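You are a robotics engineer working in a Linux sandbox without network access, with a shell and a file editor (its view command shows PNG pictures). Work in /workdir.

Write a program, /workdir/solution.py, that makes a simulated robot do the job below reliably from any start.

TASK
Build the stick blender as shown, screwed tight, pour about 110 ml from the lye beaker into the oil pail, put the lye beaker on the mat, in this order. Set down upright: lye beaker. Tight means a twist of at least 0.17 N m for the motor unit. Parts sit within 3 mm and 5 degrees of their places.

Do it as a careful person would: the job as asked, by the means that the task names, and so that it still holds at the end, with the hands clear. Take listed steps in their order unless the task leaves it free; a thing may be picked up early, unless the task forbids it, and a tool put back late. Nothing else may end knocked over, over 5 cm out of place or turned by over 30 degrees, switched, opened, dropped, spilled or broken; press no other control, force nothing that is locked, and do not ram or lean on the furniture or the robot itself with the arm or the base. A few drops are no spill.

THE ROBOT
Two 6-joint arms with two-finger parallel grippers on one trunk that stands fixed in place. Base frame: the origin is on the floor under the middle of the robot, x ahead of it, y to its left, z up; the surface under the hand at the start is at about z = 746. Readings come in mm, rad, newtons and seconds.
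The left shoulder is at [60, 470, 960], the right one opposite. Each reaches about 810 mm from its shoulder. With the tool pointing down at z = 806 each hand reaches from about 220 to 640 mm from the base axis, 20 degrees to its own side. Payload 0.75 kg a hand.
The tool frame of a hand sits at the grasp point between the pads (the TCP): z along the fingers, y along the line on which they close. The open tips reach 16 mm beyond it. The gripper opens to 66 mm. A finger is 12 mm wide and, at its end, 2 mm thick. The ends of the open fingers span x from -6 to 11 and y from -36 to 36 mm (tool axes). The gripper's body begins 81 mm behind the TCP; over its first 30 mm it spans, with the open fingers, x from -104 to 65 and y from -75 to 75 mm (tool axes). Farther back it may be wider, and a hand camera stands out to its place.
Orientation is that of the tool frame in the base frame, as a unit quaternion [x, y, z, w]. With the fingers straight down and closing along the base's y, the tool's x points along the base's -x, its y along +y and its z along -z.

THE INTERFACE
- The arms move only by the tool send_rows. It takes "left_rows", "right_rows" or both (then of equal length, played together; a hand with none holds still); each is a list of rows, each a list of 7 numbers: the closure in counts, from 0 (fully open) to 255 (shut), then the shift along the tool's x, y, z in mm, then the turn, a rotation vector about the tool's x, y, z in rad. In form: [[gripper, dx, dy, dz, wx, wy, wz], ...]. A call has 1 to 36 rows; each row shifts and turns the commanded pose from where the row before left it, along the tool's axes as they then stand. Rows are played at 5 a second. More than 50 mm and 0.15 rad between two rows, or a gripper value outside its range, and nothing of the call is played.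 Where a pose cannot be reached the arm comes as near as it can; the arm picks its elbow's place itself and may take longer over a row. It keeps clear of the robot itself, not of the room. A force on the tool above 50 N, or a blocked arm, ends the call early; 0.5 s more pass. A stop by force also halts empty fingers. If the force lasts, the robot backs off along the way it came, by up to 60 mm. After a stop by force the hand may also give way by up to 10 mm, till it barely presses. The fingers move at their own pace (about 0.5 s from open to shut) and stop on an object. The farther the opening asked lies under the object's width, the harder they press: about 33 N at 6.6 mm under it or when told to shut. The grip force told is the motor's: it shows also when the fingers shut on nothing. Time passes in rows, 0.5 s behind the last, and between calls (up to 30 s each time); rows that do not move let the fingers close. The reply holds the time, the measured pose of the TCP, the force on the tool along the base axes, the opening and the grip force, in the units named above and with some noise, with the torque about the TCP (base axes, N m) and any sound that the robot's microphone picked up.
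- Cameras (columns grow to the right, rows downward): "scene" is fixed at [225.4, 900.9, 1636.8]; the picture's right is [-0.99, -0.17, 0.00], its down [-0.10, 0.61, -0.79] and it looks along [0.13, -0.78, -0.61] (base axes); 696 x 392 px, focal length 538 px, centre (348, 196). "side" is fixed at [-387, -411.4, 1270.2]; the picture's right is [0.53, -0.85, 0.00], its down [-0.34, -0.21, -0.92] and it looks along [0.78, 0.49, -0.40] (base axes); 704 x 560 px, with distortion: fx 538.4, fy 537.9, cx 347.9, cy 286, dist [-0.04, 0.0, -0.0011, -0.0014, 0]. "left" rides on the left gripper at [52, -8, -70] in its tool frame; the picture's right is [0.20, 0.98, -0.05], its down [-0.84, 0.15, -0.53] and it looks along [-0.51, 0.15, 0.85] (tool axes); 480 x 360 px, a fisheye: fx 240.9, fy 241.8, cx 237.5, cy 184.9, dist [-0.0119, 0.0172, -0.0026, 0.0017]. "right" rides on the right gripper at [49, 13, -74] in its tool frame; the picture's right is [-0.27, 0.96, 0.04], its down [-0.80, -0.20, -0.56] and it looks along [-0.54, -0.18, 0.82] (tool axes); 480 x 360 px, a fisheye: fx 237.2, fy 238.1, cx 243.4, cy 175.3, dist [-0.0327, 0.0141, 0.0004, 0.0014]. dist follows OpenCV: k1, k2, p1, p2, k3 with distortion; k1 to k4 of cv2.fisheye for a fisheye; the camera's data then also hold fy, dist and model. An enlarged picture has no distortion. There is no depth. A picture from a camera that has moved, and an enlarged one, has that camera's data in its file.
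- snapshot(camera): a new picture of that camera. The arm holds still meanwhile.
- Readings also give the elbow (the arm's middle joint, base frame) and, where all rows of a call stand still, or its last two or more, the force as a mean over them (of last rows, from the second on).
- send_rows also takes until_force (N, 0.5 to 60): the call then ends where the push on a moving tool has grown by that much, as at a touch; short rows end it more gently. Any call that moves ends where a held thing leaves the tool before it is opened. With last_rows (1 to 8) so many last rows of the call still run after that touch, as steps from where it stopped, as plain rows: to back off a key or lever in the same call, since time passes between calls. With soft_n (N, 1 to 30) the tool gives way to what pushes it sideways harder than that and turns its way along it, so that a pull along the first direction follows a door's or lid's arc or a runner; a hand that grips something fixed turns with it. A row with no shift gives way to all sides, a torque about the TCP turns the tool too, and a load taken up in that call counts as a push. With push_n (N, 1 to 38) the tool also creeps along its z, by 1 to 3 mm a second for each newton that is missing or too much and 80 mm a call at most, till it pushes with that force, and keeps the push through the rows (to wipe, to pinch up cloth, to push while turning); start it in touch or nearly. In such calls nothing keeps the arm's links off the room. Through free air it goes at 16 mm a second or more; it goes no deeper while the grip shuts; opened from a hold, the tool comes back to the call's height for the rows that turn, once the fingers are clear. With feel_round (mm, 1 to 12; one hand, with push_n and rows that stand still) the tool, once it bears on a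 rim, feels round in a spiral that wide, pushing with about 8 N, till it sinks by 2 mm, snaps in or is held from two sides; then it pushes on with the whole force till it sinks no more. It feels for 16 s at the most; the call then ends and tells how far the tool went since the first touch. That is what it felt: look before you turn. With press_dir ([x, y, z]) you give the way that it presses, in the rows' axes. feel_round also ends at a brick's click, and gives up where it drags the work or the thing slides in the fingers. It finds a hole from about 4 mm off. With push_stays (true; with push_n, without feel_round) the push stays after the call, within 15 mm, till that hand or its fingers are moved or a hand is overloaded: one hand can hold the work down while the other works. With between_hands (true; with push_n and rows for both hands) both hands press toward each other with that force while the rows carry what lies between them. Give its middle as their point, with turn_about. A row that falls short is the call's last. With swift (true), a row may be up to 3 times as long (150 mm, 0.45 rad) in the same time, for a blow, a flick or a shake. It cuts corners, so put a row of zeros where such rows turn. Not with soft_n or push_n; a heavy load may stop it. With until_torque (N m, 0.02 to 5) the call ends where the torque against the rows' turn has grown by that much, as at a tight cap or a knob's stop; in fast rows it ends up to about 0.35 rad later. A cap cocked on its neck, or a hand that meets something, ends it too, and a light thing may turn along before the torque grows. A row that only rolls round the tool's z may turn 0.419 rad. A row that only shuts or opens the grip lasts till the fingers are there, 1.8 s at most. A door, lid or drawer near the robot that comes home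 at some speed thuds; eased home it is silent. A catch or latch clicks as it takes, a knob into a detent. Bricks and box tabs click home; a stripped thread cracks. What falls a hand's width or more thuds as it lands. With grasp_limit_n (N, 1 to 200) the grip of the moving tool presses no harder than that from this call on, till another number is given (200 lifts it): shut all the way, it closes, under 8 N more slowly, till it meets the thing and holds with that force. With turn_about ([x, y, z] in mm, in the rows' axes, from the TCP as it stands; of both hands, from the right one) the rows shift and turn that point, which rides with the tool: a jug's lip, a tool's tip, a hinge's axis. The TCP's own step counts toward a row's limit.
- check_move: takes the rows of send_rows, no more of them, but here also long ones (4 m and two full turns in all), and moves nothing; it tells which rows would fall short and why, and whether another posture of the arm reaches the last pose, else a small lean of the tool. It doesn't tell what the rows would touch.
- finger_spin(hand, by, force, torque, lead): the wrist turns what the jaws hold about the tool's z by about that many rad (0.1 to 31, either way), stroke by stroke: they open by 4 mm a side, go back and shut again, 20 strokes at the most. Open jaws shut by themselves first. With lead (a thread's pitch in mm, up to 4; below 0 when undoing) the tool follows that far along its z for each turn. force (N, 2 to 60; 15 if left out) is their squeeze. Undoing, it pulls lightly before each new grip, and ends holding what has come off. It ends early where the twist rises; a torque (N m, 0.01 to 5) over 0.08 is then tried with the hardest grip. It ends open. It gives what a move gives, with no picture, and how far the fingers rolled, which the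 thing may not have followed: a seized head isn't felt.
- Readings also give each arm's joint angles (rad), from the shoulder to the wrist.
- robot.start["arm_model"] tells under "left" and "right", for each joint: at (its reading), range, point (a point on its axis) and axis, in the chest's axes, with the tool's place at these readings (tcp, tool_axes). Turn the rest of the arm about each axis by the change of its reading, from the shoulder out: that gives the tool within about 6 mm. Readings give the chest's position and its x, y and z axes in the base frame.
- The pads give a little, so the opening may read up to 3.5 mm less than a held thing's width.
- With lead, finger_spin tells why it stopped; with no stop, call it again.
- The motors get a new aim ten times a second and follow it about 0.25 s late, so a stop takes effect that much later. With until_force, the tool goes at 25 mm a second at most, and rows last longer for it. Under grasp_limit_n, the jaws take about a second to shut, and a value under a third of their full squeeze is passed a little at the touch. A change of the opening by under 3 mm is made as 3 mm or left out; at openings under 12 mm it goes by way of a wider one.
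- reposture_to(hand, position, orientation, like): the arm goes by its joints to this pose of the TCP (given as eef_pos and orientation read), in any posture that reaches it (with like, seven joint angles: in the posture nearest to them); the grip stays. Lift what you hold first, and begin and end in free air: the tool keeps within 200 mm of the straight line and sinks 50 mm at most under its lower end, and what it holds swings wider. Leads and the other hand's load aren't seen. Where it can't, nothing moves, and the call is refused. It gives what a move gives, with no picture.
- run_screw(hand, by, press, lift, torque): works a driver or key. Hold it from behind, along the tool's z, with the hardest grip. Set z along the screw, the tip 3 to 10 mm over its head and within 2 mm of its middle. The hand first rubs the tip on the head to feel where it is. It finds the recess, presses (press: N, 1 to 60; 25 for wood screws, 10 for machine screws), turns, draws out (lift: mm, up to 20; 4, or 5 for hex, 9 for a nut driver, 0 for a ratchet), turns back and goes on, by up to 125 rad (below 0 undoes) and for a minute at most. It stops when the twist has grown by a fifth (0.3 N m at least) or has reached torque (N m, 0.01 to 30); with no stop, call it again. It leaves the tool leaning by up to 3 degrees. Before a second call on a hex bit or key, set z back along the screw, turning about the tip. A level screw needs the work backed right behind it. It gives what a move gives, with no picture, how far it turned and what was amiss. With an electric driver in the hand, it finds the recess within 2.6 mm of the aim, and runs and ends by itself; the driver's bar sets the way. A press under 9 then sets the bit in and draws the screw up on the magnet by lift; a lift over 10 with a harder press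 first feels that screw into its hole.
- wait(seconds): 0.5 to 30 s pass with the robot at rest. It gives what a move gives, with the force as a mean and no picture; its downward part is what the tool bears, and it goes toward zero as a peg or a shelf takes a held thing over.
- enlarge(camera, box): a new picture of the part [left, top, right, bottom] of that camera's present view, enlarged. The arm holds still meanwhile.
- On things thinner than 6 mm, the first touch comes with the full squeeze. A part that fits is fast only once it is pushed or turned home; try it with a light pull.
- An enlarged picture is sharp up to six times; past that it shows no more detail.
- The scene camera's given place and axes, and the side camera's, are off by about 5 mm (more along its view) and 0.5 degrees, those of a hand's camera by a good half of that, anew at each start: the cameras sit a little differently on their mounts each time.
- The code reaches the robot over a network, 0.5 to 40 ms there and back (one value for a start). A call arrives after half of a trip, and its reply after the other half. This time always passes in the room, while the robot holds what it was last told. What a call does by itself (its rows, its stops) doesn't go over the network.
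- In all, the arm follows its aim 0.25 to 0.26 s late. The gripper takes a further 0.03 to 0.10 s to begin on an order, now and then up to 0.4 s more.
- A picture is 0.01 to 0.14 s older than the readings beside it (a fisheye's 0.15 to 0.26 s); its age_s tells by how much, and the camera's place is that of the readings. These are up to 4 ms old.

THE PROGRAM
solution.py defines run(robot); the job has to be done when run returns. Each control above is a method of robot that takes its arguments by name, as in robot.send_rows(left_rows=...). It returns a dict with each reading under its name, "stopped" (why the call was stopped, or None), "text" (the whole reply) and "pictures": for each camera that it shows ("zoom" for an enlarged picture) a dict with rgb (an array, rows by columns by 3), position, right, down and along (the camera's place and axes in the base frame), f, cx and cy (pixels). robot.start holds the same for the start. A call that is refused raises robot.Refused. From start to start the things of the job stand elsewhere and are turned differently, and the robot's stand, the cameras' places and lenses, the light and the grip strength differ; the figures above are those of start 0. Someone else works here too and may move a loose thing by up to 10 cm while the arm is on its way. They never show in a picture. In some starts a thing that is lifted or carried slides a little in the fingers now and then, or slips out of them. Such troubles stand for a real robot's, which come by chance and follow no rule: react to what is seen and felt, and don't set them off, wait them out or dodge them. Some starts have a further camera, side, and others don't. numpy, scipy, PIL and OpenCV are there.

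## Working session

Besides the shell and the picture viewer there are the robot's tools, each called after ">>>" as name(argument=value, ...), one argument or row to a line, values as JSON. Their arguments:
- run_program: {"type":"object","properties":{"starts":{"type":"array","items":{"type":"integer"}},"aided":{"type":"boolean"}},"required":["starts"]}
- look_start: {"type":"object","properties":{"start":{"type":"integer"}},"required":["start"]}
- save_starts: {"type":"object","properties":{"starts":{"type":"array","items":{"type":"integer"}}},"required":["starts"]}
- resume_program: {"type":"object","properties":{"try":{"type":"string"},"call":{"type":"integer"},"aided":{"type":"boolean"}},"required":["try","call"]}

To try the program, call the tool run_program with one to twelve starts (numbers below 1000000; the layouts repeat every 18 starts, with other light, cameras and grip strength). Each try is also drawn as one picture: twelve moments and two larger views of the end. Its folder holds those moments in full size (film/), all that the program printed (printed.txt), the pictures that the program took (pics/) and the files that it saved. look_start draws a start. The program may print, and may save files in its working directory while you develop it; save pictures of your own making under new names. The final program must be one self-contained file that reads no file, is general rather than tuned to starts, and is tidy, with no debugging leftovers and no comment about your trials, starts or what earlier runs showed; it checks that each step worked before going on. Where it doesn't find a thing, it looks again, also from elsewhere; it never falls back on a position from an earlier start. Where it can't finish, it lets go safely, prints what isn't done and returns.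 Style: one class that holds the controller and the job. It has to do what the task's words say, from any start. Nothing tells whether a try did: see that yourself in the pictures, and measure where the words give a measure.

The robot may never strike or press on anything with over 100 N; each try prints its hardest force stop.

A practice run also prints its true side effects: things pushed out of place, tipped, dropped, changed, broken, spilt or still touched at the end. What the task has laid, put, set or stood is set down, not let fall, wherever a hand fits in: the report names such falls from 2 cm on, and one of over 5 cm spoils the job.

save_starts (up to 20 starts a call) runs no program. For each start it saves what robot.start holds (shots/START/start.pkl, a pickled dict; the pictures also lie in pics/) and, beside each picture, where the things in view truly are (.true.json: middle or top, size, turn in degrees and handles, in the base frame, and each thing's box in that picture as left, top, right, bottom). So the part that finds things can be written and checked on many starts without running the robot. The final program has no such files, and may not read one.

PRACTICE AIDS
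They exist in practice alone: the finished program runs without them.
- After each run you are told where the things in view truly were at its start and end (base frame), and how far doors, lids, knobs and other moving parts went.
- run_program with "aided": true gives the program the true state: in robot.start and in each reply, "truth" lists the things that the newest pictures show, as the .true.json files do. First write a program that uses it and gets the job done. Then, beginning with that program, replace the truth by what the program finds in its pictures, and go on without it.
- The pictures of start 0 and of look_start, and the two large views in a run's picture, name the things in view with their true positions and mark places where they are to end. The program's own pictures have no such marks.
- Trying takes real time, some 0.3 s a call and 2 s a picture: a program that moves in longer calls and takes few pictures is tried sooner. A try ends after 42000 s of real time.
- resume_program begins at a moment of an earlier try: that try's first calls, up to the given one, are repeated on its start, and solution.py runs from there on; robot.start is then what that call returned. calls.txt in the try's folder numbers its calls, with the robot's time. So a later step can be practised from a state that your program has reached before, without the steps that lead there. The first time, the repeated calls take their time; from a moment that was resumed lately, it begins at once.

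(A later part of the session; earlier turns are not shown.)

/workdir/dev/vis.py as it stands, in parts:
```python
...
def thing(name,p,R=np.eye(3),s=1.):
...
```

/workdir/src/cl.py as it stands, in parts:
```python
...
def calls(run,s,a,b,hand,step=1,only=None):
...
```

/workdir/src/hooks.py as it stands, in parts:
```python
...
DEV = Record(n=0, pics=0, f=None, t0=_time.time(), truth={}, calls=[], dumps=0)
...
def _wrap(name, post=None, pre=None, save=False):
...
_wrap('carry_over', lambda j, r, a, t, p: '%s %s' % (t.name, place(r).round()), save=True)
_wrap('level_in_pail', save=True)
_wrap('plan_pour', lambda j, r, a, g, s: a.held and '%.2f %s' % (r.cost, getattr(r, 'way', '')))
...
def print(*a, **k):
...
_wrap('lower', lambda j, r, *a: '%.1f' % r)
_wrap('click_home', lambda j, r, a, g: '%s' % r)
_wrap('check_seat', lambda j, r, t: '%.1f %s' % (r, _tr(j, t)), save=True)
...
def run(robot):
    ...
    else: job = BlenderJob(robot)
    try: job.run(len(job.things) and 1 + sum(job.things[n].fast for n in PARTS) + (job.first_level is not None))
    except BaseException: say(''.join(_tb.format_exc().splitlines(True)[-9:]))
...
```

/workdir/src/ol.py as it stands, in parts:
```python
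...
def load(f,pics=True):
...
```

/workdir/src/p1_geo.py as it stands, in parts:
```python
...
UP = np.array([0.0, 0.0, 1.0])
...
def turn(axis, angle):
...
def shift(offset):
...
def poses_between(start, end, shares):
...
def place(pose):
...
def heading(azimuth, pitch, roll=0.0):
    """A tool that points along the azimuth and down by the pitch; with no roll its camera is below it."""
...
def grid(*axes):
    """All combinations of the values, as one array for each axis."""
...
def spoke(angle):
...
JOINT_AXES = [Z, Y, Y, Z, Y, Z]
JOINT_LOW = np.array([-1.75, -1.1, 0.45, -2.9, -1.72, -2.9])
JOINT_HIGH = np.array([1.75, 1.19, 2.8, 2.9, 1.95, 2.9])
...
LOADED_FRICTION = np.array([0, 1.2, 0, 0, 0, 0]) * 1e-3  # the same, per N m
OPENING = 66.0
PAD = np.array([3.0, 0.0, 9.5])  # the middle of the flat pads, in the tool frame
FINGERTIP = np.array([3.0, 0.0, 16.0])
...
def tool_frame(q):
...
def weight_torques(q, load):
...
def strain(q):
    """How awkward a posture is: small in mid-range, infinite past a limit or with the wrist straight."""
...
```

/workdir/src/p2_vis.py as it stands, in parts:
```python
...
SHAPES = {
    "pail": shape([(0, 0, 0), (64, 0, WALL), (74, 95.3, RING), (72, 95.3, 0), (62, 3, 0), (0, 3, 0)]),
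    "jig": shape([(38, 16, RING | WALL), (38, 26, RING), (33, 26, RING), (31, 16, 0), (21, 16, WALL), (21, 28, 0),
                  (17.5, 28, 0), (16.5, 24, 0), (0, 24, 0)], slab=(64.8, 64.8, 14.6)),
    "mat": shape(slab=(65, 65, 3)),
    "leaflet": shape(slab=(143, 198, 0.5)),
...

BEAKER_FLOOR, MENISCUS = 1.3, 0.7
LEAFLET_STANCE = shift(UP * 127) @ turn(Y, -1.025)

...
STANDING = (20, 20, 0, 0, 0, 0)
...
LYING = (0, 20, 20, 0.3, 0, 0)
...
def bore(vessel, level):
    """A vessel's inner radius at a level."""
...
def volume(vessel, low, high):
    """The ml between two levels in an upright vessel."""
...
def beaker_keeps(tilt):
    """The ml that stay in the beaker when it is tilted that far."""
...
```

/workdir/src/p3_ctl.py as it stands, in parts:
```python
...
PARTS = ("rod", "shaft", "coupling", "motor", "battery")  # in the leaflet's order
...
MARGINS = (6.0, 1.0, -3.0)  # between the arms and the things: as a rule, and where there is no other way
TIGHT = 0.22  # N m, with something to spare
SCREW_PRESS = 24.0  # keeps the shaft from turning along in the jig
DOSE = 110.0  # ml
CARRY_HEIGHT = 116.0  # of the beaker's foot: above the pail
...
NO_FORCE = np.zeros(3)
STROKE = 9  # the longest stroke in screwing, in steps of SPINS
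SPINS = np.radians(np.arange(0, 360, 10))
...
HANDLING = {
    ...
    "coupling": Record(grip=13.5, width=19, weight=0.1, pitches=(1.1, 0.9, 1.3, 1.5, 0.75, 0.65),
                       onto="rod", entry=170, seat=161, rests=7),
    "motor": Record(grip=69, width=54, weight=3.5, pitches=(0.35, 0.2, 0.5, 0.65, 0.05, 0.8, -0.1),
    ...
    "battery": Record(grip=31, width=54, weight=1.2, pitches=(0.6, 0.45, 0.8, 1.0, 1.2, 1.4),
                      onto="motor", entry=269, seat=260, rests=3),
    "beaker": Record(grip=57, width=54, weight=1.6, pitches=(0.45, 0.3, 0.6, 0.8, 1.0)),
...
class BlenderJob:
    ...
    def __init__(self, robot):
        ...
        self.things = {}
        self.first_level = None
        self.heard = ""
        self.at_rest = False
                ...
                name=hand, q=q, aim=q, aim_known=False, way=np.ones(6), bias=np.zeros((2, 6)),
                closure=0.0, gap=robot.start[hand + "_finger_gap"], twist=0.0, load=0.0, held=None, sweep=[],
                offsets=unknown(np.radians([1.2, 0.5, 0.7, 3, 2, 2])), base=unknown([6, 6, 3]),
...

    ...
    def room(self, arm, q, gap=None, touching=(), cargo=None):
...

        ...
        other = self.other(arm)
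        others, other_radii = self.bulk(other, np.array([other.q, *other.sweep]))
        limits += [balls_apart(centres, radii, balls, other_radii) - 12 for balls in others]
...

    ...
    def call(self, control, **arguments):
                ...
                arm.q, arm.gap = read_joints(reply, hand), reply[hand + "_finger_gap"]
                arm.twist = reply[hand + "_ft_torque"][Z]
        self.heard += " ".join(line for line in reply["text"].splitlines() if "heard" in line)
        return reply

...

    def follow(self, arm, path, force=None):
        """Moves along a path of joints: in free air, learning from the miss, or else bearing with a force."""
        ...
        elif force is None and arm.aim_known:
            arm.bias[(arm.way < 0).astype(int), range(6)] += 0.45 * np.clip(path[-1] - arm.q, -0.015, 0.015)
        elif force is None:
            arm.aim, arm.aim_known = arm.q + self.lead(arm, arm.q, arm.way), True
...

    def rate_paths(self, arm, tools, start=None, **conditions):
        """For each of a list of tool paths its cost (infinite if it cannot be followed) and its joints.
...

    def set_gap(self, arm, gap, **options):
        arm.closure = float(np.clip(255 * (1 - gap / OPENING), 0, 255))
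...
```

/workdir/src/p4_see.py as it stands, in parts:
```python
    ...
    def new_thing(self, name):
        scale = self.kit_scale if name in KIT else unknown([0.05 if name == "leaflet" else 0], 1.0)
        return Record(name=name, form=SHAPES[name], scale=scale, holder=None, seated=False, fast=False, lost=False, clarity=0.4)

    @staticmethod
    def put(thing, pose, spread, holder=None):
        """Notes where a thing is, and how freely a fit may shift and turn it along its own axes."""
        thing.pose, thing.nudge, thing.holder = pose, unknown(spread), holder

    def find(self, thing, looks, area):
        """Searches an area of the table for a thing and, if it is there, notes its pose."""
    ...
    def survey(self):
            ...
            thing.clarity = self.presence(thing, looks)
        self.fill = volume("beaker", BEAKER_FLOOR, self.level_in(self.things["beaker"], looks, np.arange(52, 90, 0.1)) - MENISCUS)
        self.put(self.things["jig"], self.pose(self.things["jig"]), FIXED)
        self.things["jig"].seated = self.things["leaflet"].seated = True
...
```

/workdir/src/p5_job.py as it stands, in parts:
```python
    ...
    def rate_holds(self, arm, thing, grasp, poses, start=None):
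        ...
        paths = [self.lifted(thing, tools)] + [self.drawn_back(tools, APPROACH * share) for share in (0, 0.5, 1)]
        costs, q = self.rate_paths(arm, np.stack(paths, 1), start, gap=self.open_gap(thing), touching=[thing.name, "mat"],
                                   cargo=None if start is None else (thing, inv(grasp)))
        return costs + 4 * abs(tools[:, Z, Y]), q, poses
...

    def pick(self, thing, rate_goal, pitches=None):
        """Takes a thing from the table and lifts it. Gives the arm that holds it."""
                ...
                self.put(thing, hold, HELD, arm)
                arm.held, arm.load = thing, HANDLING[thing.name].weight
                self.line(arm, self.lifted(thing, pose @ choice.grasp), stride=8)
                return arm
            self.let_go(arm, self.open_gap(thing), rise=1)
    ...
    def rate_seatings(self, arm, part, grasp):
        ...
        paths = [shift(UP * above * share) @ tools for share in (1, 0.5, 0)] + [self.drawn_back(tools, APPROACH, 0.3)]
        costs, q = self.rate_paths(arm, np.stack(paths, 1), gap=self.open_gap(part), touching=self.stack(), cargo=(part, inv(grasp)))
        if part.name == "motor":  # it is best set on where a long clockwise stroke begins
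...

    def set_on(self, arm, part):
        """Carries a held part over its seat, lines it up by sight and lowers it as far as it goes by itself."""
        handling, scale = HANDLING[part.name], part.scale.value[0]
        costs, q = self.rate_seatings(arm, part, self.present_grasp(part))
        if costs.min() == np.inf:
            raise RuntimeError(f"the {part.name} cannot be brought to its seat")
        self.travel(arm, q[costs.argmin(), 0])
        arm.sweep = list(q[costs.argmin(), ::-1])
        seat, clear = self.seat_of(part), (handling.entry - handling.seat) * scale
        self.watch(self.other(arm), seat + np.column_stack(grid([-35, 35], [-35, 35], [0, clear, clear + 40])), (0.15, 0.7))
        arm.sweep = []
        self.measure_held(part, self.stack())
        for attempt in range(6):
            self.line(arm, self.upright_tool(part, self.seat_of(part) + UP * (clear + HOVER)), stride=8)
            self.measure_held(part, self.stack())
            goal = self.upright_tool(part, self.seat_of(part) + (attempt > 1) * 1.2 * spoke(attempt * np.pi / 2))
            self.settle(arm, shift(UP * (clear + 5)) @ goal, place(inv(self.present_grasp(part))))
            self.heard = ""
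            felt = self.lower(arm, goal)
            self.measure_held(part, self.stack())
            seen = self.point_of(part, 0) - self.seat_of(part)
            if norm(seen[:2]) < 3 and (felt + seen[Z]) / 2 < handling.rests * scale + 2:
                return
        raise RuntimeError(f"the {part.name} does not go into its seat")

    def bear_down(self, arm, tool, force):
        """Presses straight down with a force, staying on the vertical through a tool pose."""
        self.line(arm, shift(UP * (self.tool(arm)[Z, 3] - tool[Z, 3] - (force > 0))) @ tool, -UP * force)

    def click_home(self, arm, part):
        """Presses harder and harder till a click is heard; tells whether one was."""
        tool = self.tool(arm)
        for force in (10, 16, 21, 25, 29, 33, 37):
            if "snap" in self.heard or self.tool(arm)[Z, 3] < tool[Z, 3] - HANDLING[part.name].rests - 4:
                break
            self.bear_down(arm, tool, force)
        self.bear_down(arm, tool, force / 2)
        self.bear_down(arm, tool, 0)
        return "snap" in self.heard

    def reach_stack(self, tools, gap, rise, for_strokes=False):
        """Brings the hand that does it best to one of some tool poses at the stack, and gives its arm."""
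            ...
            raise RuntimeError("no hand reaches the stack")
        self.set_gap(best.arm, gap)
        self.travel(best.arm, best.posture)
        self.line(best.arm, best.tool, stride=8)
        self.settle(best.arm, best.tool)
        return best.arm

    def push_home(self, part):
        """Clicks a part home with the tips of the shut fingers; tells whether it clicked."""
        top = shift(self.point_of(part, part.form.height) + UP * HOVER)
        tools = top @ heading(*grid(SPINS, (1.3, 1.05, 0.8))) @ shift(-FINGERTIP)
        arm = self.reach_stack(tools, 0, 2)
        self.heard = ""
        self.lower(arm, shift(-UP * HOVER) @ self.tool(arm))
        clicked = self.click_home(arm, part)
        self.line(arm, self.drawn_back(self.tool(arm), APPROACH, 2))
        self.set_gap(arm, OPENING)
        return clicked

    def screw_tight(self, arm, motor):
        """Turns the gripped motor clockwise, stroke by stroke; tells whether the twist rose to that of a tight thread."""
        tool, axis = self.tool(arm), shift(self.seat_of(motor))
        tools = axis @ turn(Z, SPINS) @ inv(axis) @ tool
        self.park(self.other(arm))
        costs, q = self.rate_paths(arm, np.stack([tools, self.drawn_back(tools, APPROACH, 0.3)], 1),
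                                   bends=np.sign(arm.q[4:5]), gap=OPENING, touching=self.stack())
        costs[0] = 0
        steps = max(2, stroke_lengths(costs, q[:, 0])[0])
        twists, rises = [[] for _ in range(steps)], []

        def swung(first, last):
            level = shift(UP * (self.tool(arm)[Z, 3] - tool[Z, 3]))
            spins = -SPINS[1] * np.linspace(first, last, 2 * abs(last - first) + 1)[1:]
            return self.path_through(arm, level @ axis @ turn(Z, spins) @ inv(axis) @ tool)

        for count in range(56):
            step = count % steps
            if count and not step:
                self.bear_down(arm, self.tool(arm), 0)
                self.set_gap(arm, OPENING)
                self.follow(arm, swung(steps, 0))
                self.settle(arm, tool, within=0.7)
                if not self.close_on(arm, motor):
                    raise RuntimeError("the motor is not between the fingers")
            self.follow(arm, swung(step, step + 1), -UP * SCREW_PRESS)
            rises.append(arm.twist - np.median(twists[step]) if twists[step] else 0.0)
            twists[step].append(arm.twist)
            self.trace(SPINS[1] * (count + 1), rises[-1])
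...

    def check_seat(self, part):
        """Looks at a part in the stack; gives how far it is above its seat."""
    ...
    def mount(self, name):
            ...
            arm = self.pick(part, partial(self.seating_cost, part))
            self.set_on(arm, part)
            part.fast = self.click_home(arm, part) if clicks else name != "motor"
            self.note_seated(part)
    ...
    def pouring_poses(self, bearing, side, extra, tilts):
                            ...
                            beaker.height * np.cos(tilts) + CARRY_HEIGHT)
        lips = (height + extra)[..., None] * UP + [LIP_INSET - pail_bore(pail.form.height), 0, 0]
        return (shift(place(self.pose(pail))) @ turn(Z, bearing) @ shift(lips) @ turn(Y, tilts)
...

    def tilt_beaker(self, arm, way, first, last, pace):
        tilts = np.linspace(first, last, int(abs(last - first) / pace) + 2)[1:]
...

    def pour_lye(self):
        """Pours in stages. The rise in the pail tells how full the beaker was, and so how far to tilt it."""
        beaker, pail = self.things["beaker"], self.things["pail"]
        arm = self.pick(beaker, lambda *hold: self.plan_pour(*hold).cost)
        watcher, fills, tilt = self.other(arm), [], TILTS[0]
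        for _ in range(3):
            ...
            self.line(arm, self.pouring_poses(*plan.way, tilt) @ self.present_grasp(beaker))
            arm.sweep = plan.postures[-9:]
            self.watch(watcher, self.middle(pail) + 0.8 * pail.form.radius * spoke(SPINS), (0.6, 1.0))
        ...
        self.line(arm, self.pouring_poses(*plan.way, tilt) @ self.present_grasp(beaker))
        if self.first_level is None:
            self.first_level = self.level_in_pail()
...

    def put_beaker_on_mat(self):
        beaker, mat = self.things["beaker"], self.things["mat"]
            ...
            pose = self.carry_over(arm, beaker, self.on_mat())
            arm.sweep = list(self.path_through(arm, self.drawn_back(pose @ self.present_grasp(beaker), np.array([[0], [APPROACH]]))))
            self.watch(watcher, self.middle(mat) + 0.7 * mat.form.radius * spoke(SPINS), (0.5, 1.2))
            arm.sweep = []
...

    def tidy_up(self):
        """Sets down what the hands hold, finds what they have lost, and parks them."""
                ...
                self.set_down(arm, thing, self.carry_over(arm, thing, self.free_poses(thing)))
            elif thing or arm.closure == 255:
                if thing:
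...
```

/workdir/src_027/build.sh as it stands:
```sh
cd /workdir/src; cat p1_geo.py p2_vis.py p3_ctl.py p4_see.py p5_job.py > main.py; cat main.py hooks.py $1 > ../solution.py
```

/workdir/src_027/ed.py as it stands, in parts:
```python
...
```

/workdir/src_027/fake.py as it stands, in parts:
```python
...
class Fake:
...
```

```bash
cd /workdir && rm -rf src_031 && cp -r src src_031 && cd src
cat > e.py <<'E'
from ed import *
# ---- controller
rep('p1_geo.py','JOINT_LOW = np.array([-1.75, -1.1, 0.45,','JOINT_LOW = np.array([-1.75, -1.1, 0.55,')
rep('p1_geo.py','OPENING = 66.0\n','EASY_LIFT = 9.9  # N m: a shoulder cannot raise much more than this\nOPENING = 66.0\n')
rep('p3_ctl.py','SCREW_PRESS = 24.0  # keeps the shaft from turning along in the jig\n',
 'THREAD = 45  # the most that it takes to screw the motor on, in steps of SPINS\nPRESSES = (3, 3, 9, 15, 20, 25, 29, 33, 37, 41, 45, 49, 53)  # tried one after the other till a part clicks\nFORCE_LIMIT = 40.0\n')
rep('p3_ctl.py','STROKE = 9  # the longest stroke in screwing, in steps of SPINS','STROKE, SHORT_STROKE = 9, 3  # in screwing, in steps of SPINS')
rep('p3_ctl.py','        self.first_level = None\n','        self.fill = self.oil_level = None\n')
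rep('p3_ctl.py','twist=0.0, load=0.0, held=None, sweep=[],','force=0.0, twist=0.0,\n                load=0.0, held=None, sweep=[],')
rep('p3_ctl.py','np.array([other.q, *other.sweep])','np.array(other.sweep or [other.q])')
rep('p3_ctl.py','                arm.twist = reply[hand + "_ft_torque"][Z]\n',
 '                force, pads = reply[hand + "_contact_force"], tool_frame(arm.q)[:3, :3] @ PAD / 1000\n'
 '                arm.force, arm.twist = norm(force), (reply[hand + "_ft_torque"] - np.cross(pads, force))[Z]\n')
rep('p3_ctl.py','''    def follow(self, arm, path, force=None):''','''    @staticmethod
    def learn(arm, target):
        """Corrects the leads by how far the joints have come to rest from their target."""
        arm.bias[(arm.way < 0).astype(int), range(6)] += 0.45 * np.clip(target - arm.q, -0.015, 0.015)

    def follow(self, arm, path, force=None):''')
rep('p3_ctl.py','            arm.bias[(arm.way < 0).astype(int), range(6)] += 0.45 * np.clip(path[-1] - arm.q, -0.015, 0.015)\n','            self.learn(arm, path[-1])\n')
between('p3_ctl.py','    def rate_paths(','    def set_gap(','''    def rate_paths(self, arm, tools, start=None, bends=(1, -1), load=0.0, **conditions):
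        """For each of a list of tool paths its cost (infinite if it cannot be followed) and its joints.

        With a start posture, each path is led by a straight line from there.
        """
        if start is not None:
            lead_in = [poses_between(self.tool(arm, start), path[0], np.arange(8) / 8) for path in tools]
            tools, bends = np.concatenate([lead_in, tools], 1), np.sign(start[4:5])
        q = np.array([self.joints(arm, tools, bend) for bend in bends])
        costs = np.where(abs(np.diff(q, axis=2)).max((2, 3)) < 0.9, strain(q).mean(2), np.inf)
        able = costs < np.inf
        if able.any():
            room = self.room(arm, q[able].reshape(-1, 6), **conditions).reshape(able.sum(), -1).min(1)
            overload = np.maximum(weight_torques(q[able], load)[..., 1].max(1) - EASY_LIFT, 0)
            costs[able] += np.where(room > 0, 8 / (8 + abs(room)), np.inf) + 2.5 * overload ** 2
        return costs.min(0), q[costs.argmin(0), np.arange(len(tools))]

''')
# ---- seeing
rep('p4_see.py','''        return Record(name=name, form=SHAPES[name], scale=scale, holder=None, seated=False, fast=False, lost=False, clarity=0.4)''',
'''        return Record(name=name, form=SHAPES[name], scale=scale, clarity=0.3 if name == "beaker" else 0.4,
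                      holder=None, seated=False, fast=False, lost=False)''')
rep('p4_see.py','''        self.fill = volume("beaker", BEAKER_FLOOR, self.level_in(self.things["beaker"], looks, np.arange(52, 90, 0.1)) - MENISCUS)
''','''        level = self.level_in(self.things["beaker"], looks, np.arange(56, 90, 0.1)) - MENISCUS["beaker"]
        self.fill = volume("beaker", BEAKER_FLOOR, level)
''')
rep('p2_vis.py','BEAKER_FLOOR, MENISCUS = 1.3, 0.7\n','BEAKER_FLOOR = 1.3\nMENISCUS = {"beaker": 0.7, "pail": 2.3}  # how far the still liquid climbs the wall\n')
# ---- job
rep('p5_job.py','''        costs, q = self.rate_paths(arm, np.stack(paths, 1), start, gap=self.open_gap(thing), touching=[thing.name, "mat"],
                                   cargo=None if start is None else (thing, inv(grasp)))''',
'''        costs, q = self.rate_paths(arm, np.stack(paths, 1), start, load=HANDLING[thing.name].weight,
                                   gap=self.open_gap(thing), touching=[thing.name, "mat"],
                                   cargo=None if start is None else (thing, inv(grasp)))''')
rep('p5_job.py','''        costs, q = self.rate_paths(arm, np.stack(paths, 1), gap=self.open_gap(part), touching=self.stack(), cargo=(part, inv(grasp)))''',
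'''        costs, q = self.rate_paths(arm, np.stack(paths, 1), load=handling.weight, gap=self.open_gap(part),
                                   touching=self.stack(), cargo=(part, inv(grasp)))''')
rep('p5_job.py','''                arm.held, arm.load = thing, HANDLING[thing.name].weight
                self.line(arm, self.lifted(thing, pose @ choice.grasp), stride=8)
                return arm''','''                arm.held = thing
                self.lift(arm, thing)
                return arm''')
rep('p5_job.py','''    def pick(self, thing''','''    def lift(self, arm, thing):
        """Lifts a thing off the table; if it is too heavy that far out, it is first drawn nearer."""
        weight, tool = HANDLING[thing.name].weight, self.tool(arm)
        for _ in range(10):
            tools = shift(np.array([[0], [10], [20]]) * spoke(SPINS)[:, None]) @ tool
            costs, q = self.rate_paths(arm, tools[:, 1:], bends=np.sign(arm.q[4:5]), load=weight)
            burdens = weight_torques(np.vstack([q[:, 1], arm.q]), weight)[:, 1]
            costs[~(burdens[:-1] < burdens[-1] - 0.08)] = np.inf
            if burdens[-1] < EASY_LIFT + 0.2 or costs.min() == np.inf:
                break
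            tool = tools[costs.argmin(), -1]
            self.line(arm, tool, NO_FORCE, stride=5)
        arm.load = weight
        self.line(arm, self.lifted(thing, tool), stride=8)
        if self.tool(arm)[Z, 3] < tool[Z, 3] + LIFT / 2:
            raise RuntimeError(f"the {thing.name} does not come off the table")

    def pick(self, thing''')
between('p5_job.py','    def set_on(self','    def reach_stack(','''    def set_on(self, arm, part):
        """Carries a held part over its seat, lines it up by sight and lowers it as far as it goes by itself.

        Gives the tool's pose with the part in its seat.
        """
        handling, scale = HANDLING[part.name], part.scale.value[0]
        costs, q = self.rate_seatings(arm, part, self.present_grasp(part))
        if costs.min() == np.inf:
            raise RuntimeError(f"the {part.name} cannot be brought to its seat")
        self.travel(arm, q[costs.argmin(), 0])
        arm.sweep = [*q[costs.argmin(), ::-1], arm.q]
        seat, clear = self.seat_of(part), (handling.entry - handling.seat) * scale
        self.watch(self.other(arm), seat + np.column_stack(grid([-35, 35], [-35, 35], [0, clear, clear + 40])), (0.15, 0.7))
        arm.sweep = []
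        self.measure_held(part, self.stack())
        for attempt in range(6):
            self.line(arm, self.upright_tool(part, self.seat_of(part) + UP * (clear + HOVER)), stride=8)
            self.measure_held(part, self.stack())
            goal = self.upright_tool(part, self.seat_of(part) + (attempt > 1) * 1.2 * spoke(attempt * np.pi / 2))
            self.settle(arm, shift(UP * (clear + 5)) @ goal, place(inv(self.present_grasp(part))))
            self.heard = ""
            felt = self.lower(arm, goal)
            self.measure_held(part, self.stack())
            seen = self.point_of(part, 0) - self.seat_of(part)
            if "snap" in self.heard or norm(seen[:2]) < 3.5 and (felt + seen[Z]) / 2 < handling.rests * scale + 2:
                return goal
        raise RuntimeError(f"the {part.name} does not go into its seat")

    def level_with(self, arm, tools, below=0.0):
        """Tool poses moved to the height at which the tool is, or a little below."""
        return shift(UP * (self.tool(arm)[Z, 3] - tools[..., Z, 3:] - below)) @ tools

    def bear_down(self, arm, tool, force):
        """Presses straight down with a force, keeping to the vertical through a tool pose."""
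        self.line(arm, self.level_with(arm, tool, min(force, 1)), -UP * force)
        self.learn(arm, self.path_through(arm, self.level_with(arm, tool)))

    def click_home(self, arm, home):
        """Presses the tool toward a pose, harder and harder, till a click is heard; tells whether one was."""
        bias = arm.bias.copy()
        for force in PRESSES:
            if "snap" in self.heard or arm.force > FORCE_LIMIT or self.tool(arm)[Z, 3] < home[Z, 3] - 4:
                break
            self.bear_down(arm, home, force)
        self.bear_down(arm, home, force / 2)
        arm.bias = bias
        self.bear_down(arm, home, 0)
        return "snap" in self.heard

''')
between('p5_job.py','    def push_home(','    def check_seat(','''    def push_home(self, part):
        """Clicks a part home with the tips of the shut fingers; tells whether it clicked."""
        top = self.point_of(part, part.form.height)
        arm = self.reach_stack(shift(top + UP * HOVER) @ heading(*grid(SPINS, (1.3, 1.05, 0.8))) @ shift(-FINGERTIP), 0, 2)
        top[Z] -= (self.point_of(part, 0) - self.seat_of(part))[Z]
        home = shift(top - place(self.tool(arm) @ shift(FINGERTIP))) @ self.tool(arm)
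        self.heard = ""
        self.lower(arm, home)
        clicked = self.click_home(arm, home)
        self.line(arm, self.drawn_back(self.tool(arm), APPROACH, 2))
        self.set_gap(arm, OPENING)
        return clicked

    def plan_help(self, arm, postures):
        """The best way for the other hand to hold the shaft's tube during a short part of a stroke."""
        helper, shaft, best = self.other(arm), self.things["shaft"], Record(cost=np.inf)
        tools = np.concatenate([self.pose(shaft) @ turn(Z, SPINS) @ self.grasp(shaft, height, pitch)
                                for height, pitch in itertools.product((58, 80), (0.1, 0.3, 0.5))])
        paths = np.stack([self.drawn_back(tools, APPROACH * share, 0) for share in (1, 0.5, 0)], 1)
        for first in range(max(1, len(postures) - SHORT_STROKE)):
            arm.sweep = list(postures[first:first + SHORT_STROKE + 1])
            costs, q = self.rate_paths(helper, paths, gap=HELPING_GAP, touching=["shaft", "rod"])
            if costs.min() < best.cost:
                best = Record(cost=costs.min(), steps=range(first, first + len(arm.sweep) - 1),
                              posture=q[costs.argmin(), 0], tool=tools[costs.argmin()])
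        arm.sweep = []
        return best

    def screw_tight(self, arm, motor):
        """Turns the gripped motor clockwise, stroke by stroke; tells whether the twist rose to that of a tight thread.

        Pressing keeps the shaft from turning along in the jig; where that is not enough, the other hand holds it.
        """
        helper, tool, axis = self.other(arm), self.tool(arm), shift(self.seat_of(motor))

        def swung(steps):
            return self.level_with(arm, axis @ turn(Z, -SPINS[1] * steps) @ inv(axis) @ tool)

        def swing(first, last, force=None):
            self.follow(arm, self.path_through(arm, swung(np.linspace(first, last, 2 * abs(last - first) + 1)[1:])), force)

        self.park(helper)
        tools = swung(-np.arange(len(SPINS)))
        costs, q = self.rate_paths(arm, np.stack([tools, self.drawn_back(tools, APPROACH, 0.3)], 1),
                                   bends=np.sign(arm.q[4:5]), gap=OPENING, touching=self.stack())
        costs[0] = 0
        length = max(2, stroke_lengths(costs, q[:, 0])[0])
        aid = self.plan_help(arm, q[-np.arange(length + 1), 0])
        steps = [count % length for count in range(THREAD)]
        steps += 3 * list(aid.steps) if aid.cost < np.inf else steps[:STROKE]
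        twists, rises, at = [[] for _ in range(length)], [0.0, 0.0], 0
        for count, step in enumerate(steps):
            if step != at:
                self.bear_down(arm, self.tool(arm), 0)
                self.set_gap(arm, OPENING)
                swing(at, step)
                self.settle(arm, shift(UP * (tool[Z, 3] - self.tool(arm)[Z, 3])) @ swung(step), within=0.7)
                if not self.close_on(arm, motor):
                    raise RuntimeError("the motor is not between the fingers")
            if count == THREAD and aid.cost < np.inf:
                self.reach(helper, aid, HELPING_GAP)
                self.close_on(helper, self.things["shaft"])
            swing(step, step + 1, -UP * SCREW_PRESSES[aid.cost == np.inf])
            rises.append(arm.twist - np.median(twists[step][:max(2, 30 // length)] or arm.twist))
            twists[step].append(arm.twist)
            at = step + 1
            self.trace(SPINS[1] * (count + 1), rises[-1])
            tight = np.mean(rises[-3:]) > TIGHT and min(rises[-3:]) > 0.75 * TIGHT
            if tight:
                break
        self.bear_down(arm, self.tool(arm), 0)
        if helper.closure == 255:
            self.let_go(helper, HELPING_GAP, rise=0)
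        return tight

''')
rep('p5_job.py','''        self.set_gap(best.arm, gap)
        self.travel(best.arm, best.posture)
        self.line(best.arm, best.tool, stride=8)
        self.settle(best.arm, best.tool)
        return best.arm
''','''        self.reach(best.arm, best, gap)
        return best.arm
''')
rep('p5_job.py','''    def reach_stack(''','''    def reach(self, arm, way, gap):
        """Brings a hand by way of a posture to a tool pose."""
        self.set_gap(arm, gap)
        self.travel(arm, way.posture)
        self.settle(arm, poses_between(self.tool(arm), way.tool, [0.25])[0], within=1.5)
        self.line(arm, way.tool, stride=8)
        self.settle(arm, way.tool)

    def reach_stack(''')
rep('p5_job.py','''            self.set_on(arm, part)
            part.fast = self.click_home(arm, part) if clicks else name != "motor"''','''            home = self.set_on(arm, part)
            part.fast = self.click_home(arm, home) if clicks else name != "motor"''')
rep('p3_ctl.py','FORCE_LIMIT = 40.0\n','SCREW_PRESSES = (24.0, 38.0)  # with and without another hand that can hold the shaft\nFORCE_LIMIT = 40.0\nHELPING_GAP = 50.0\n')
rep('p3_ctl.py','onto="rod", entry=170, seat=161, rests=7)','onto="rod", entry=170, seat=161, rests=7.5)')
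rep('p3_ctl.py','seat=260, rests=3)','seat=260, rests=8)')
# pouring
rep('p5_job.py','pail_bore(pail.form.height)','bore("pail", pail.form.height)')
rep('p5_job.py','''        """Pours in stages. The rise in the pail tells how full the beaker was, and so how far to tilt it."""''','''        """Tilts the beaker till it can hold no more than should stay in it, and checks the rise in the pail."""''')
rep('p5_job.py','watcher, fills, tilt = self.other(arm), [], TILTS[0]','watcher, tilt = self.other(arm), TILTS[0]')
rep('p5_job.py','arm.sweep = plan.postures[-9:]','arm.sweep = [arm.q, *plan.postures[-9:]]')
between('p5_job.py','        if self.first_level is None:','    def put_beaker_on_mat','''        if self.oil_level is None:
            self.oil_level = self.level_in_pail() - MENISCUS["pail"]
        rest = self.fill - DOSE
        try:
            for _ in range(3):
                last, tilt = tilt, np.interp(-rest, -beaker_keeps(TILTS), TILTS)
                self.tilt_beaker(arm, plan.way, last, tilt)
                self.pause(3)
                poured = volume("pail", self.oil_level, self.level_in_pail())
                self.trace_pour(arm, tilt, poured, self.fill)
                if poured > DOSE - 12:
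                    break
                rest -= DOSE - poured
        finally:
            self.tilt_beaker(arm, plan.way, np.arccos(self.pose(beaker)[Z, Z]), TILTS[0])
        print(f"poured about {poured:.0f} ml")

''')
between('p5_job.py','    def tilt_beaker(','    def pour_lye','''    def level_in_pail(self):
        pail = self.things["pail"]
        return self.level_in(pail, self.glance(self.middle(pail), 200, self.arms.values()), np.arange(15, 75, 0.1))

    def tilt_beaker(self, arm, way, first, last):
        """Tilts the beaker about its lip, slowly where the lye runs."""
        paces = np.where((beaker_keeps(TILTS) < self.fill + 15) & (last > first), 0.012, 0.04)
        rows = np.cumsum(TILTS[0] / paces)
        first, last = np.interp([first, last], TILTS, rows)
        tilts = np.interp(np.linspace(first, last, int(abs(last - first)) + 2)[1:], rows, TILTS)
        self.follow(arm, self.path_through(arm, self.pouring_poses(*way, tilts) @ self.present_grasp(arm.held)))

''')
rep('p5_job.py','''            arm.sweep = list(self.path_through(arm, self.drawn_back(pose @ self.present_grasp(beaker), np.array([[0], [APPROACH]]))))
''','''            tools = self.drawn_back(pose @ self.present_grasp(beaker), np.array([[0], [APPROACH]]))
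            arm.sweep = [arm.q, *self.path_through(arm, tools)]
''')
between('p5_job.py','    def tidy_up(','            elif thing or arm.closure','''    def put_aside(self, arm, thing):
        """Sets a held thing down at a free spot, or where it is if it has hardly left the table."""
        pose, top = self.pose(thing), max(self.point_of(self.things[name], SHAPES[name].height)[Z] for name in self.stack())
        foot = self.point_of(thing, 0) - self.point_of(self.things["jig"], 0)
        resting = thing.form.radius * thing.scale.value[0] if pose[Z, Z] < 0.5 else 0.0
        if foot[Z] < resting + 12 and norm(foot[:2]) > 30:
            self.put(thing, shift(UP * (resting - foot[Z])) @ pose, LYING if resting else STANDING)
            self.let_go(arm, self.open_gap(thing), rise=1)
            return
        if norm(foot[:2]) < 30 and foot[Z] < top + HOVER:
            self.line(arm, shift(UP * (top + HOVER - foot[Z])) @ self.tool(arm), stride=8)
        self.park(self.other(arm))
        self.set_down(arm, thing, self.carry_over(arm, thing, self.free_poses(thing)))

    def tidy_up(self):
        """Sets down what the hands hold, finds what they have lost, and parks them."""
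        self.pause()
        for arm in self.arms.values():
            arm.sweep, thing = [], arm.held
            if thing and self.grips(arm, thing):
                self.put_aside(arm, thing)
''')
rep('hooks.py','job.first_level is not None','getattr(job, "oil_level", None) is not None')
rep('hooks.py',"_wrap('level_in_pail', save=True)","_wrap('level_in', lambda j, r, v, *a: '%s %.1f peak %.2f' % (v.name, r, j.profile.max()), save=True)\n_wrap('plan_help', lambda j, r, a, p: '%.2f %s of %d' % (r.cost, getattr(r, 'steps', ''), len(p) - 1))\n_wrap('lift', lambda j, r, a, t: 'W %.1f' % weight_torques(a.q, a.load)[1] if weight_torques(a.q, a.load)[1] > 9.5 else None)")
rep('hooks.py',"_wrap('click_home', lambda j, r, a, g: '%s' % r)","_wrap('click_home', lambda j, r, a, g: '%s max F %.0f at %s' % (r, max(c[2][a.name + '_contact_force'][2] for c in DEV.calls[-5:] if c[1] != 'enlarge'), (place(j.tool(a)) - place(g)).round(1)))")
E
python e.py && sh build.sh && cat > t2.py <<'E'
from ol import *
# twist about the pads vs about the TCP
for run,s,h in (('028',19,'left'),('028',24,'left'),('028',26,'left'),('027',32,'left')):
    C=pickle.load(open(f'/workdir/runs/{run}_start{s}/calls.pkl','rb')); j,ex,T=load(sorted(glob.glob(f'/workdir/runs/{run}_start{s}/st/*screw*.pkl'))[0],False) if run=='028' else (None,None,None)
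    if j is None: continue
    n0=pickle.load(open(sorted(glob.glob(f'/workdir/runs/{run}_start{s}/st/*screw*.pkl'))[0],'rb'))[3]
    tw=[float(l.split()[2]) for l in open(f'/workdir/runs/{run}_start{s}/screw.txt')][:56]; rows=[]; k=0; last=None
    for c in C:
        if c[0]>n0 and c[1]=='send_rows':
            r=c[2]; q=c[3][h][0]
            if k<len(tw) and last is not None and abs(q-last).max()>.05 and r[h+'_finger_gap']<60 and abs(r[h+'_ft_torque'][2]-tw[k])<.006:
                k+=1; p=tool_frame(q)[:3,:3]@PAD/1000; rows.append((r[h+'_ft_torque'][2],(r[h+'_ft_torque']-np.cross(p,r[h+'_contact_force']))[2],q[3]))
            last=q
    R=np.array(rows); L=int(np.argmin(abs(R[1:10,2]-R[0,2])))+1; print(s,len(R),L)
    for col in (0,1):
        rise=np.array([R[i,col]-np.median(R[i%L:i:L,col][:max(2,30//L)]) if i>=L else 0 for i in range(len(R))]); print('  free sd %.3f max %.2f'%(rise[L:34].std(),rise[L:34].max()),rise[34:])
E
python t2.py
```

```text
Traceback (most recent call last):
  File "/workdir/src/t2.py", line 14, in <module>
    R=np.array(rows); L=int(np.argmin(abs(R[1:10,2]-R[0,2])))+1; print(s,len(R),L)
                            ~~~~~~~~~^^^^^^^^^^^^^^^^^^^^^^^
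ValueError: attempt to get argmin of an empty sequence
```

```bash
cd /workdir/src && sed -i 's/tw=\[float(l.split()\[2\]) for l in \(.*\)\]\[:56\]/tw=[0 for l in \1][:56]/; s/ and abs(r\[h+._ft_torque.\]\[2\]-tw\[k\])<.006//' t2.py && python t2.py
```

```text
19 42 9
  free sd 0.039 max 0.08 [-0.02  0.01  0.07  0.15  0.14  0.4   0.61  0.51]
  free sd 0.038 max 0.07 [-0.03  0.01  0.06  0.15  0.12  0.4   0.61  0.5 ]
24 56 5
  free sd 0.032 max 0.06 [0.08 0.08 0.09 0.05 0.09 0.14 0.09 0.09 0.1  0.12 0.13 0.05 0.11 0.12 0.14 0.17 0.09 0.08 0.1  0.07 0.1  0.12]
  free sd 0.036 max 0.06 [0.09 0.09 0.09 0.04 0.09 0.15 0.09 0.1  0.11 0.13 0.14 0.06 0.12 0.14 0.14 0.18 0.09 0.07 0.11 0.07 0.1  0.12]
26 52 9
  free sd 0.039 max 0.09 [ 0.04 -0.02 -0.01  0.03  0.04  0.07  0.06  0.19  0.25  0.2   0.15  0.06  0.21  0.12  0.25  0.29  0.26  0.35]
  free sd 0.043 max 0.09 [ 0.03 -0.02 -0.02  0.04  0.03  0.06  0.05  0.18  0.26  0.2   0.17  0.05  0.23  0.11  0.25  0.29  0.25  0.34]
```

```bash
cd /workdir/src && cat > e.py <<'E'
from ed import *
between('p3_ctl.py','                force, pads = reply','        self.heard +=','                arm.force, arm.twist = norm(reply[hand + "_contact_force"]), reply[hand + "_ft_torque"][Z]\n')
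rep('p3_ctl.py','TIGHT = 0.22  # N m, with something to spare','TIGHT = 0.17  # N m\nTWIST_NOISE = 0.035  # N m, of one reading')
rep('p5_job.py','''            tight = np.mean(rises[-3:]) > TIGHT and min(rises[-3:]) > 0.75 * TIGHT
''','''            tight = min(rises[-3:]) > TIGHT and np.mean(rises[-3:]) > TIGHT + 2 * TWIST_NOISE
''')
rep('p5_job.py','        return tight\n','        return tight or np.mean(rises[-STROKE:]) > TIGHT - TWIST_NOISE / 2\n')
E
python e.py && sh build.sh && cat > o4.py <<'E'
from ol import *
for s in range(18,34):
    j=pickle.load(open(f'/tmp/s{s}.pkl','rb'))
    if isinstance(j,tuple): j=j[0]
    if isinstance(j,dict): d=j; j=BlenderJob.__new__(BlenderJob); vars(j).update(d)
    j.margin=6
    for a in j.arms.values(): a.q=PARKED; a.sweep=[]
    for t in j.things.values(): t.seated=t.name in('jig','leaflet'); t.form=SHAPES[t.name]
    for n in PARTS[:3]: j.note_seated(j.things[n])
    m=j.things['motor']; c=j.choose_grasp(m,partial(j.seating_cost,m))
    if c.cost>99: print(s,'none'); continue
    arm=c.arm; cs,q=j.rate_seatings(arm,m,c.grasp); arm.q=q[cs.argmin(),2]; Ws=weight_torques(q[cs.argmin()],3.5)[:,1].max()
    Wp=weight_torques(j.joints(arm,j.pose(m)@turn(Z,c.spin)@c.grasp,1),3.5)[1]
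    j.note_seated(m); tool=j.tool(arm); axis=shift(j.seat_of(m)); tools=axis@turn(Z,SPINS)@inv(axis)@tool
    costs,q=j.rate_paths(arm,np.stack([tools,j.drawn_back(tools,APPROACH,.3)],1),bends=np.sign(arm.q[4:5]),gap=OPENING,touching=j.stack()); costs[0]=0
    L=max(2,stroke_lengths(costs,q[:,0])[0]); t=time.time(); aid=j.plan_help(arm,q[-np.arange(L+1),0])
    az=lambda T:np.degrees(np.arctan2(T[1,2],T[0,2])).round()
    print(s%18,arm.name,'cost %.1f Wp %.1f Ws %.1f'%(c.cost,Wp,Ws),'az',az(tool),'L',L,'aid %.2f'%aid.cost,*((aid.steps,az(aid.tool),'pitch %.1f'%np.arcsin(-aid.tool[2,2]),aid.posture) if aid.cost<99 else ()))
E
python o4.py
```

```text
0 left cost 5.7 Wp 10.8 Ws 10.0 az -20.0 L 9 aid 0.64 range(6, 9) 10.0 pitch 0.3 [ 1.18  0.78  1.54  1.41 -0.98 -0.84]
19 none
2 left cost 1.0 Wp 8.0 Ws 8.6 az -80.0 L 5 aid 0.41 range(2, 5) 0.0 pitch 0.3 [ 1.38  0.79  1.55 -1.36  1.25  2.35]
3 left cost 1.7 Wp 7.7 Ws 7.7 az -30.0 L 8 aid 0.31 range(5, 8) 30.0 pitch 0.3 [ 1.18  0.71  1.67 -1.99  0.77  2.47]
4 left cost 1.2 Wp 9.8 Ws 9.7 az -20.0 L 9 aid 0.44 range(4, 7) 90.0 pitch 0.5 [ 0.48  0.66  1.61 -1.63 -0.86  1.07]
23 none
24 none
7 left cost 3.4 Wp 10.8 Ws 10.1 az -10.0 L 9 aid 0.34 range(0, 3) 110.0 pitch 0.3 [ 0.41  0.88  1.4  -1.73 -1.33  0.91]
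26 none
9 left cost 2.3 Wp 9.8 Ws 10.4 az -40.0 L 7 aid 0.66 range(0, 3) 100.0 pitch 0.5 [ 0.33  0.75  1.45  1.3   1.16 -2.  ]
10 left cost 0.9 Wp 7.8 Ws 8.7 az -20.0 L 9 aid 0.48 range(6, 9) 10.0 pitch 0.3 [ 1.3   0.81  1.49  1.52 -1.01 -0.95]
11 left cost 1.2 Wp 7.3 Ws 9.2 az 20.0 L 5 aid 1.32 range(2, 5) 60.0 pitch 0.1 [ 0.84  0.95  1.43 -0.21 -0.7   0.21]
12 left cost 1.8 Wp 5.9 Ws 9.4 az -60.0 L 5 aid 0.77 range(0, 3) 90.0 pitch 0.5 [ 0.54  0.8   1.3   1.26  0.93 -1.92]
31 none
14 left cost 1.3 Wp 4.7 Ws 6.7 az 10.0 L 9 aid inf
15 left cost 1.2 Wp 9.5 Ws 9.3 az -10.0 L 9 aid 0.70 range(2, 5) 110.0 pitch 0.5 [ 0.52  0.87  1.11  1.16  1.26 -1.87]
```

```bash
cd /workdir/src && sed -i 's/for s in range(18,34)/for s in map(int,sys.argv[1:])/; s/    j.margin=6/    j.margin=6; j.floor=0/; s/a.q=PARKED; a.sweep=\[\]/a.q=PARKED; a.sweep=[]; a.held=None/' o4.py && python o4.py 19 23 24 26 31; cat o1.py
```

```text
1 left cost 1.7 Wp 4.6 Ws 9.8 az -70.0 L 4 aid 0.46 range(0, 3) 100.0 pitch 0.5 [ 0.45  0.8   1.37  1.24  1.11 -2.09]
5 left cost 1.2 Wp 7.7 Ws 9.7 az 20.0 L 5 aid 0.91 range(2, 5) 30.0 pitch 0.1 [ 1.21  0.9   1.67  0.83 -1.   -0.41]
6 left cost 1.1 Wp 7.6 Ws 10.0 az -0.0 L 4 aid inf
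8 left cost 0.8 Wp 5.5 Ws 6.8 az 0.0 L 9 aid inf
31 none
from ol import *
def tour_of(d):
    F=sorted(glob.glob(d+'/st/*_find.pkl'))
    if F: j,(t,L,_),T=load(F[0])
    else: j,_,T=load(glob.glob(d+'/st/*end.pkl')[0]); L=j.looks
    for l in L: l.slack=np.zeros(6)
    j.tour=lambda a:L; return j,L,T
def cmp(j,T):
    N=[n for n in NAMES if n in j.things and NAMES[n] in T]
    a=np.array([j.middle(j.things[n])[:2] for n in N])@[1,1j]; b=np.array([T[NAMES[n]].get('centre',T[NAMES[n]].get('top'))[:2] for n in N])@[1,1j]
    ok=abs(a-b)<25; k=np.polyfit(a[ok],b[ok],1); e=abs(np.polyval(k,a)-b)
    return 'dz %.1f s %.3f ds %.3f maxerr %.1f %s'%(j.table.value[0]-T['oil pail']['foot_top_z'][0],j.kit_scale.value[0],j.kit_scale.value[0]-sum(T[NAMES[n]]['size'][2] for n in('rod','shaft','motor'))/411,e.max(),N[e.argmax()][:3])
if __name__=='__main__':
  for d in sys.argv[1:]:
    j,L,T=tour_of(d); t0=time.time()
    try: j.survey()
    except RuntimeError as e: print(d[-11:],e); continue
    p=j.profile; i=p.argmax(); rest=np.delete(p,np.arange(max(0,i-25),min(len(p),i+25))).max()
    print(d[-11:],'%.0fs'%(time.time()-t0),cmp(j,T),(100*np.array([t.clarity for t in j.things.values()])).astype(int),'fill %.0f (%.2f/%.2f)'%(j.fill,p[i],rest),'leaf',place(j.pose(j.things['leaflet'])).round(),j.things['leaflet'].scale.value,flush=True)
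    for l in L: del l.colours,l.fields
    del j.tour; pickle.dump((vars(j),(),T,0),open(f'/tmp/s{d.split("start")[1]}.pkl','wb'))
```

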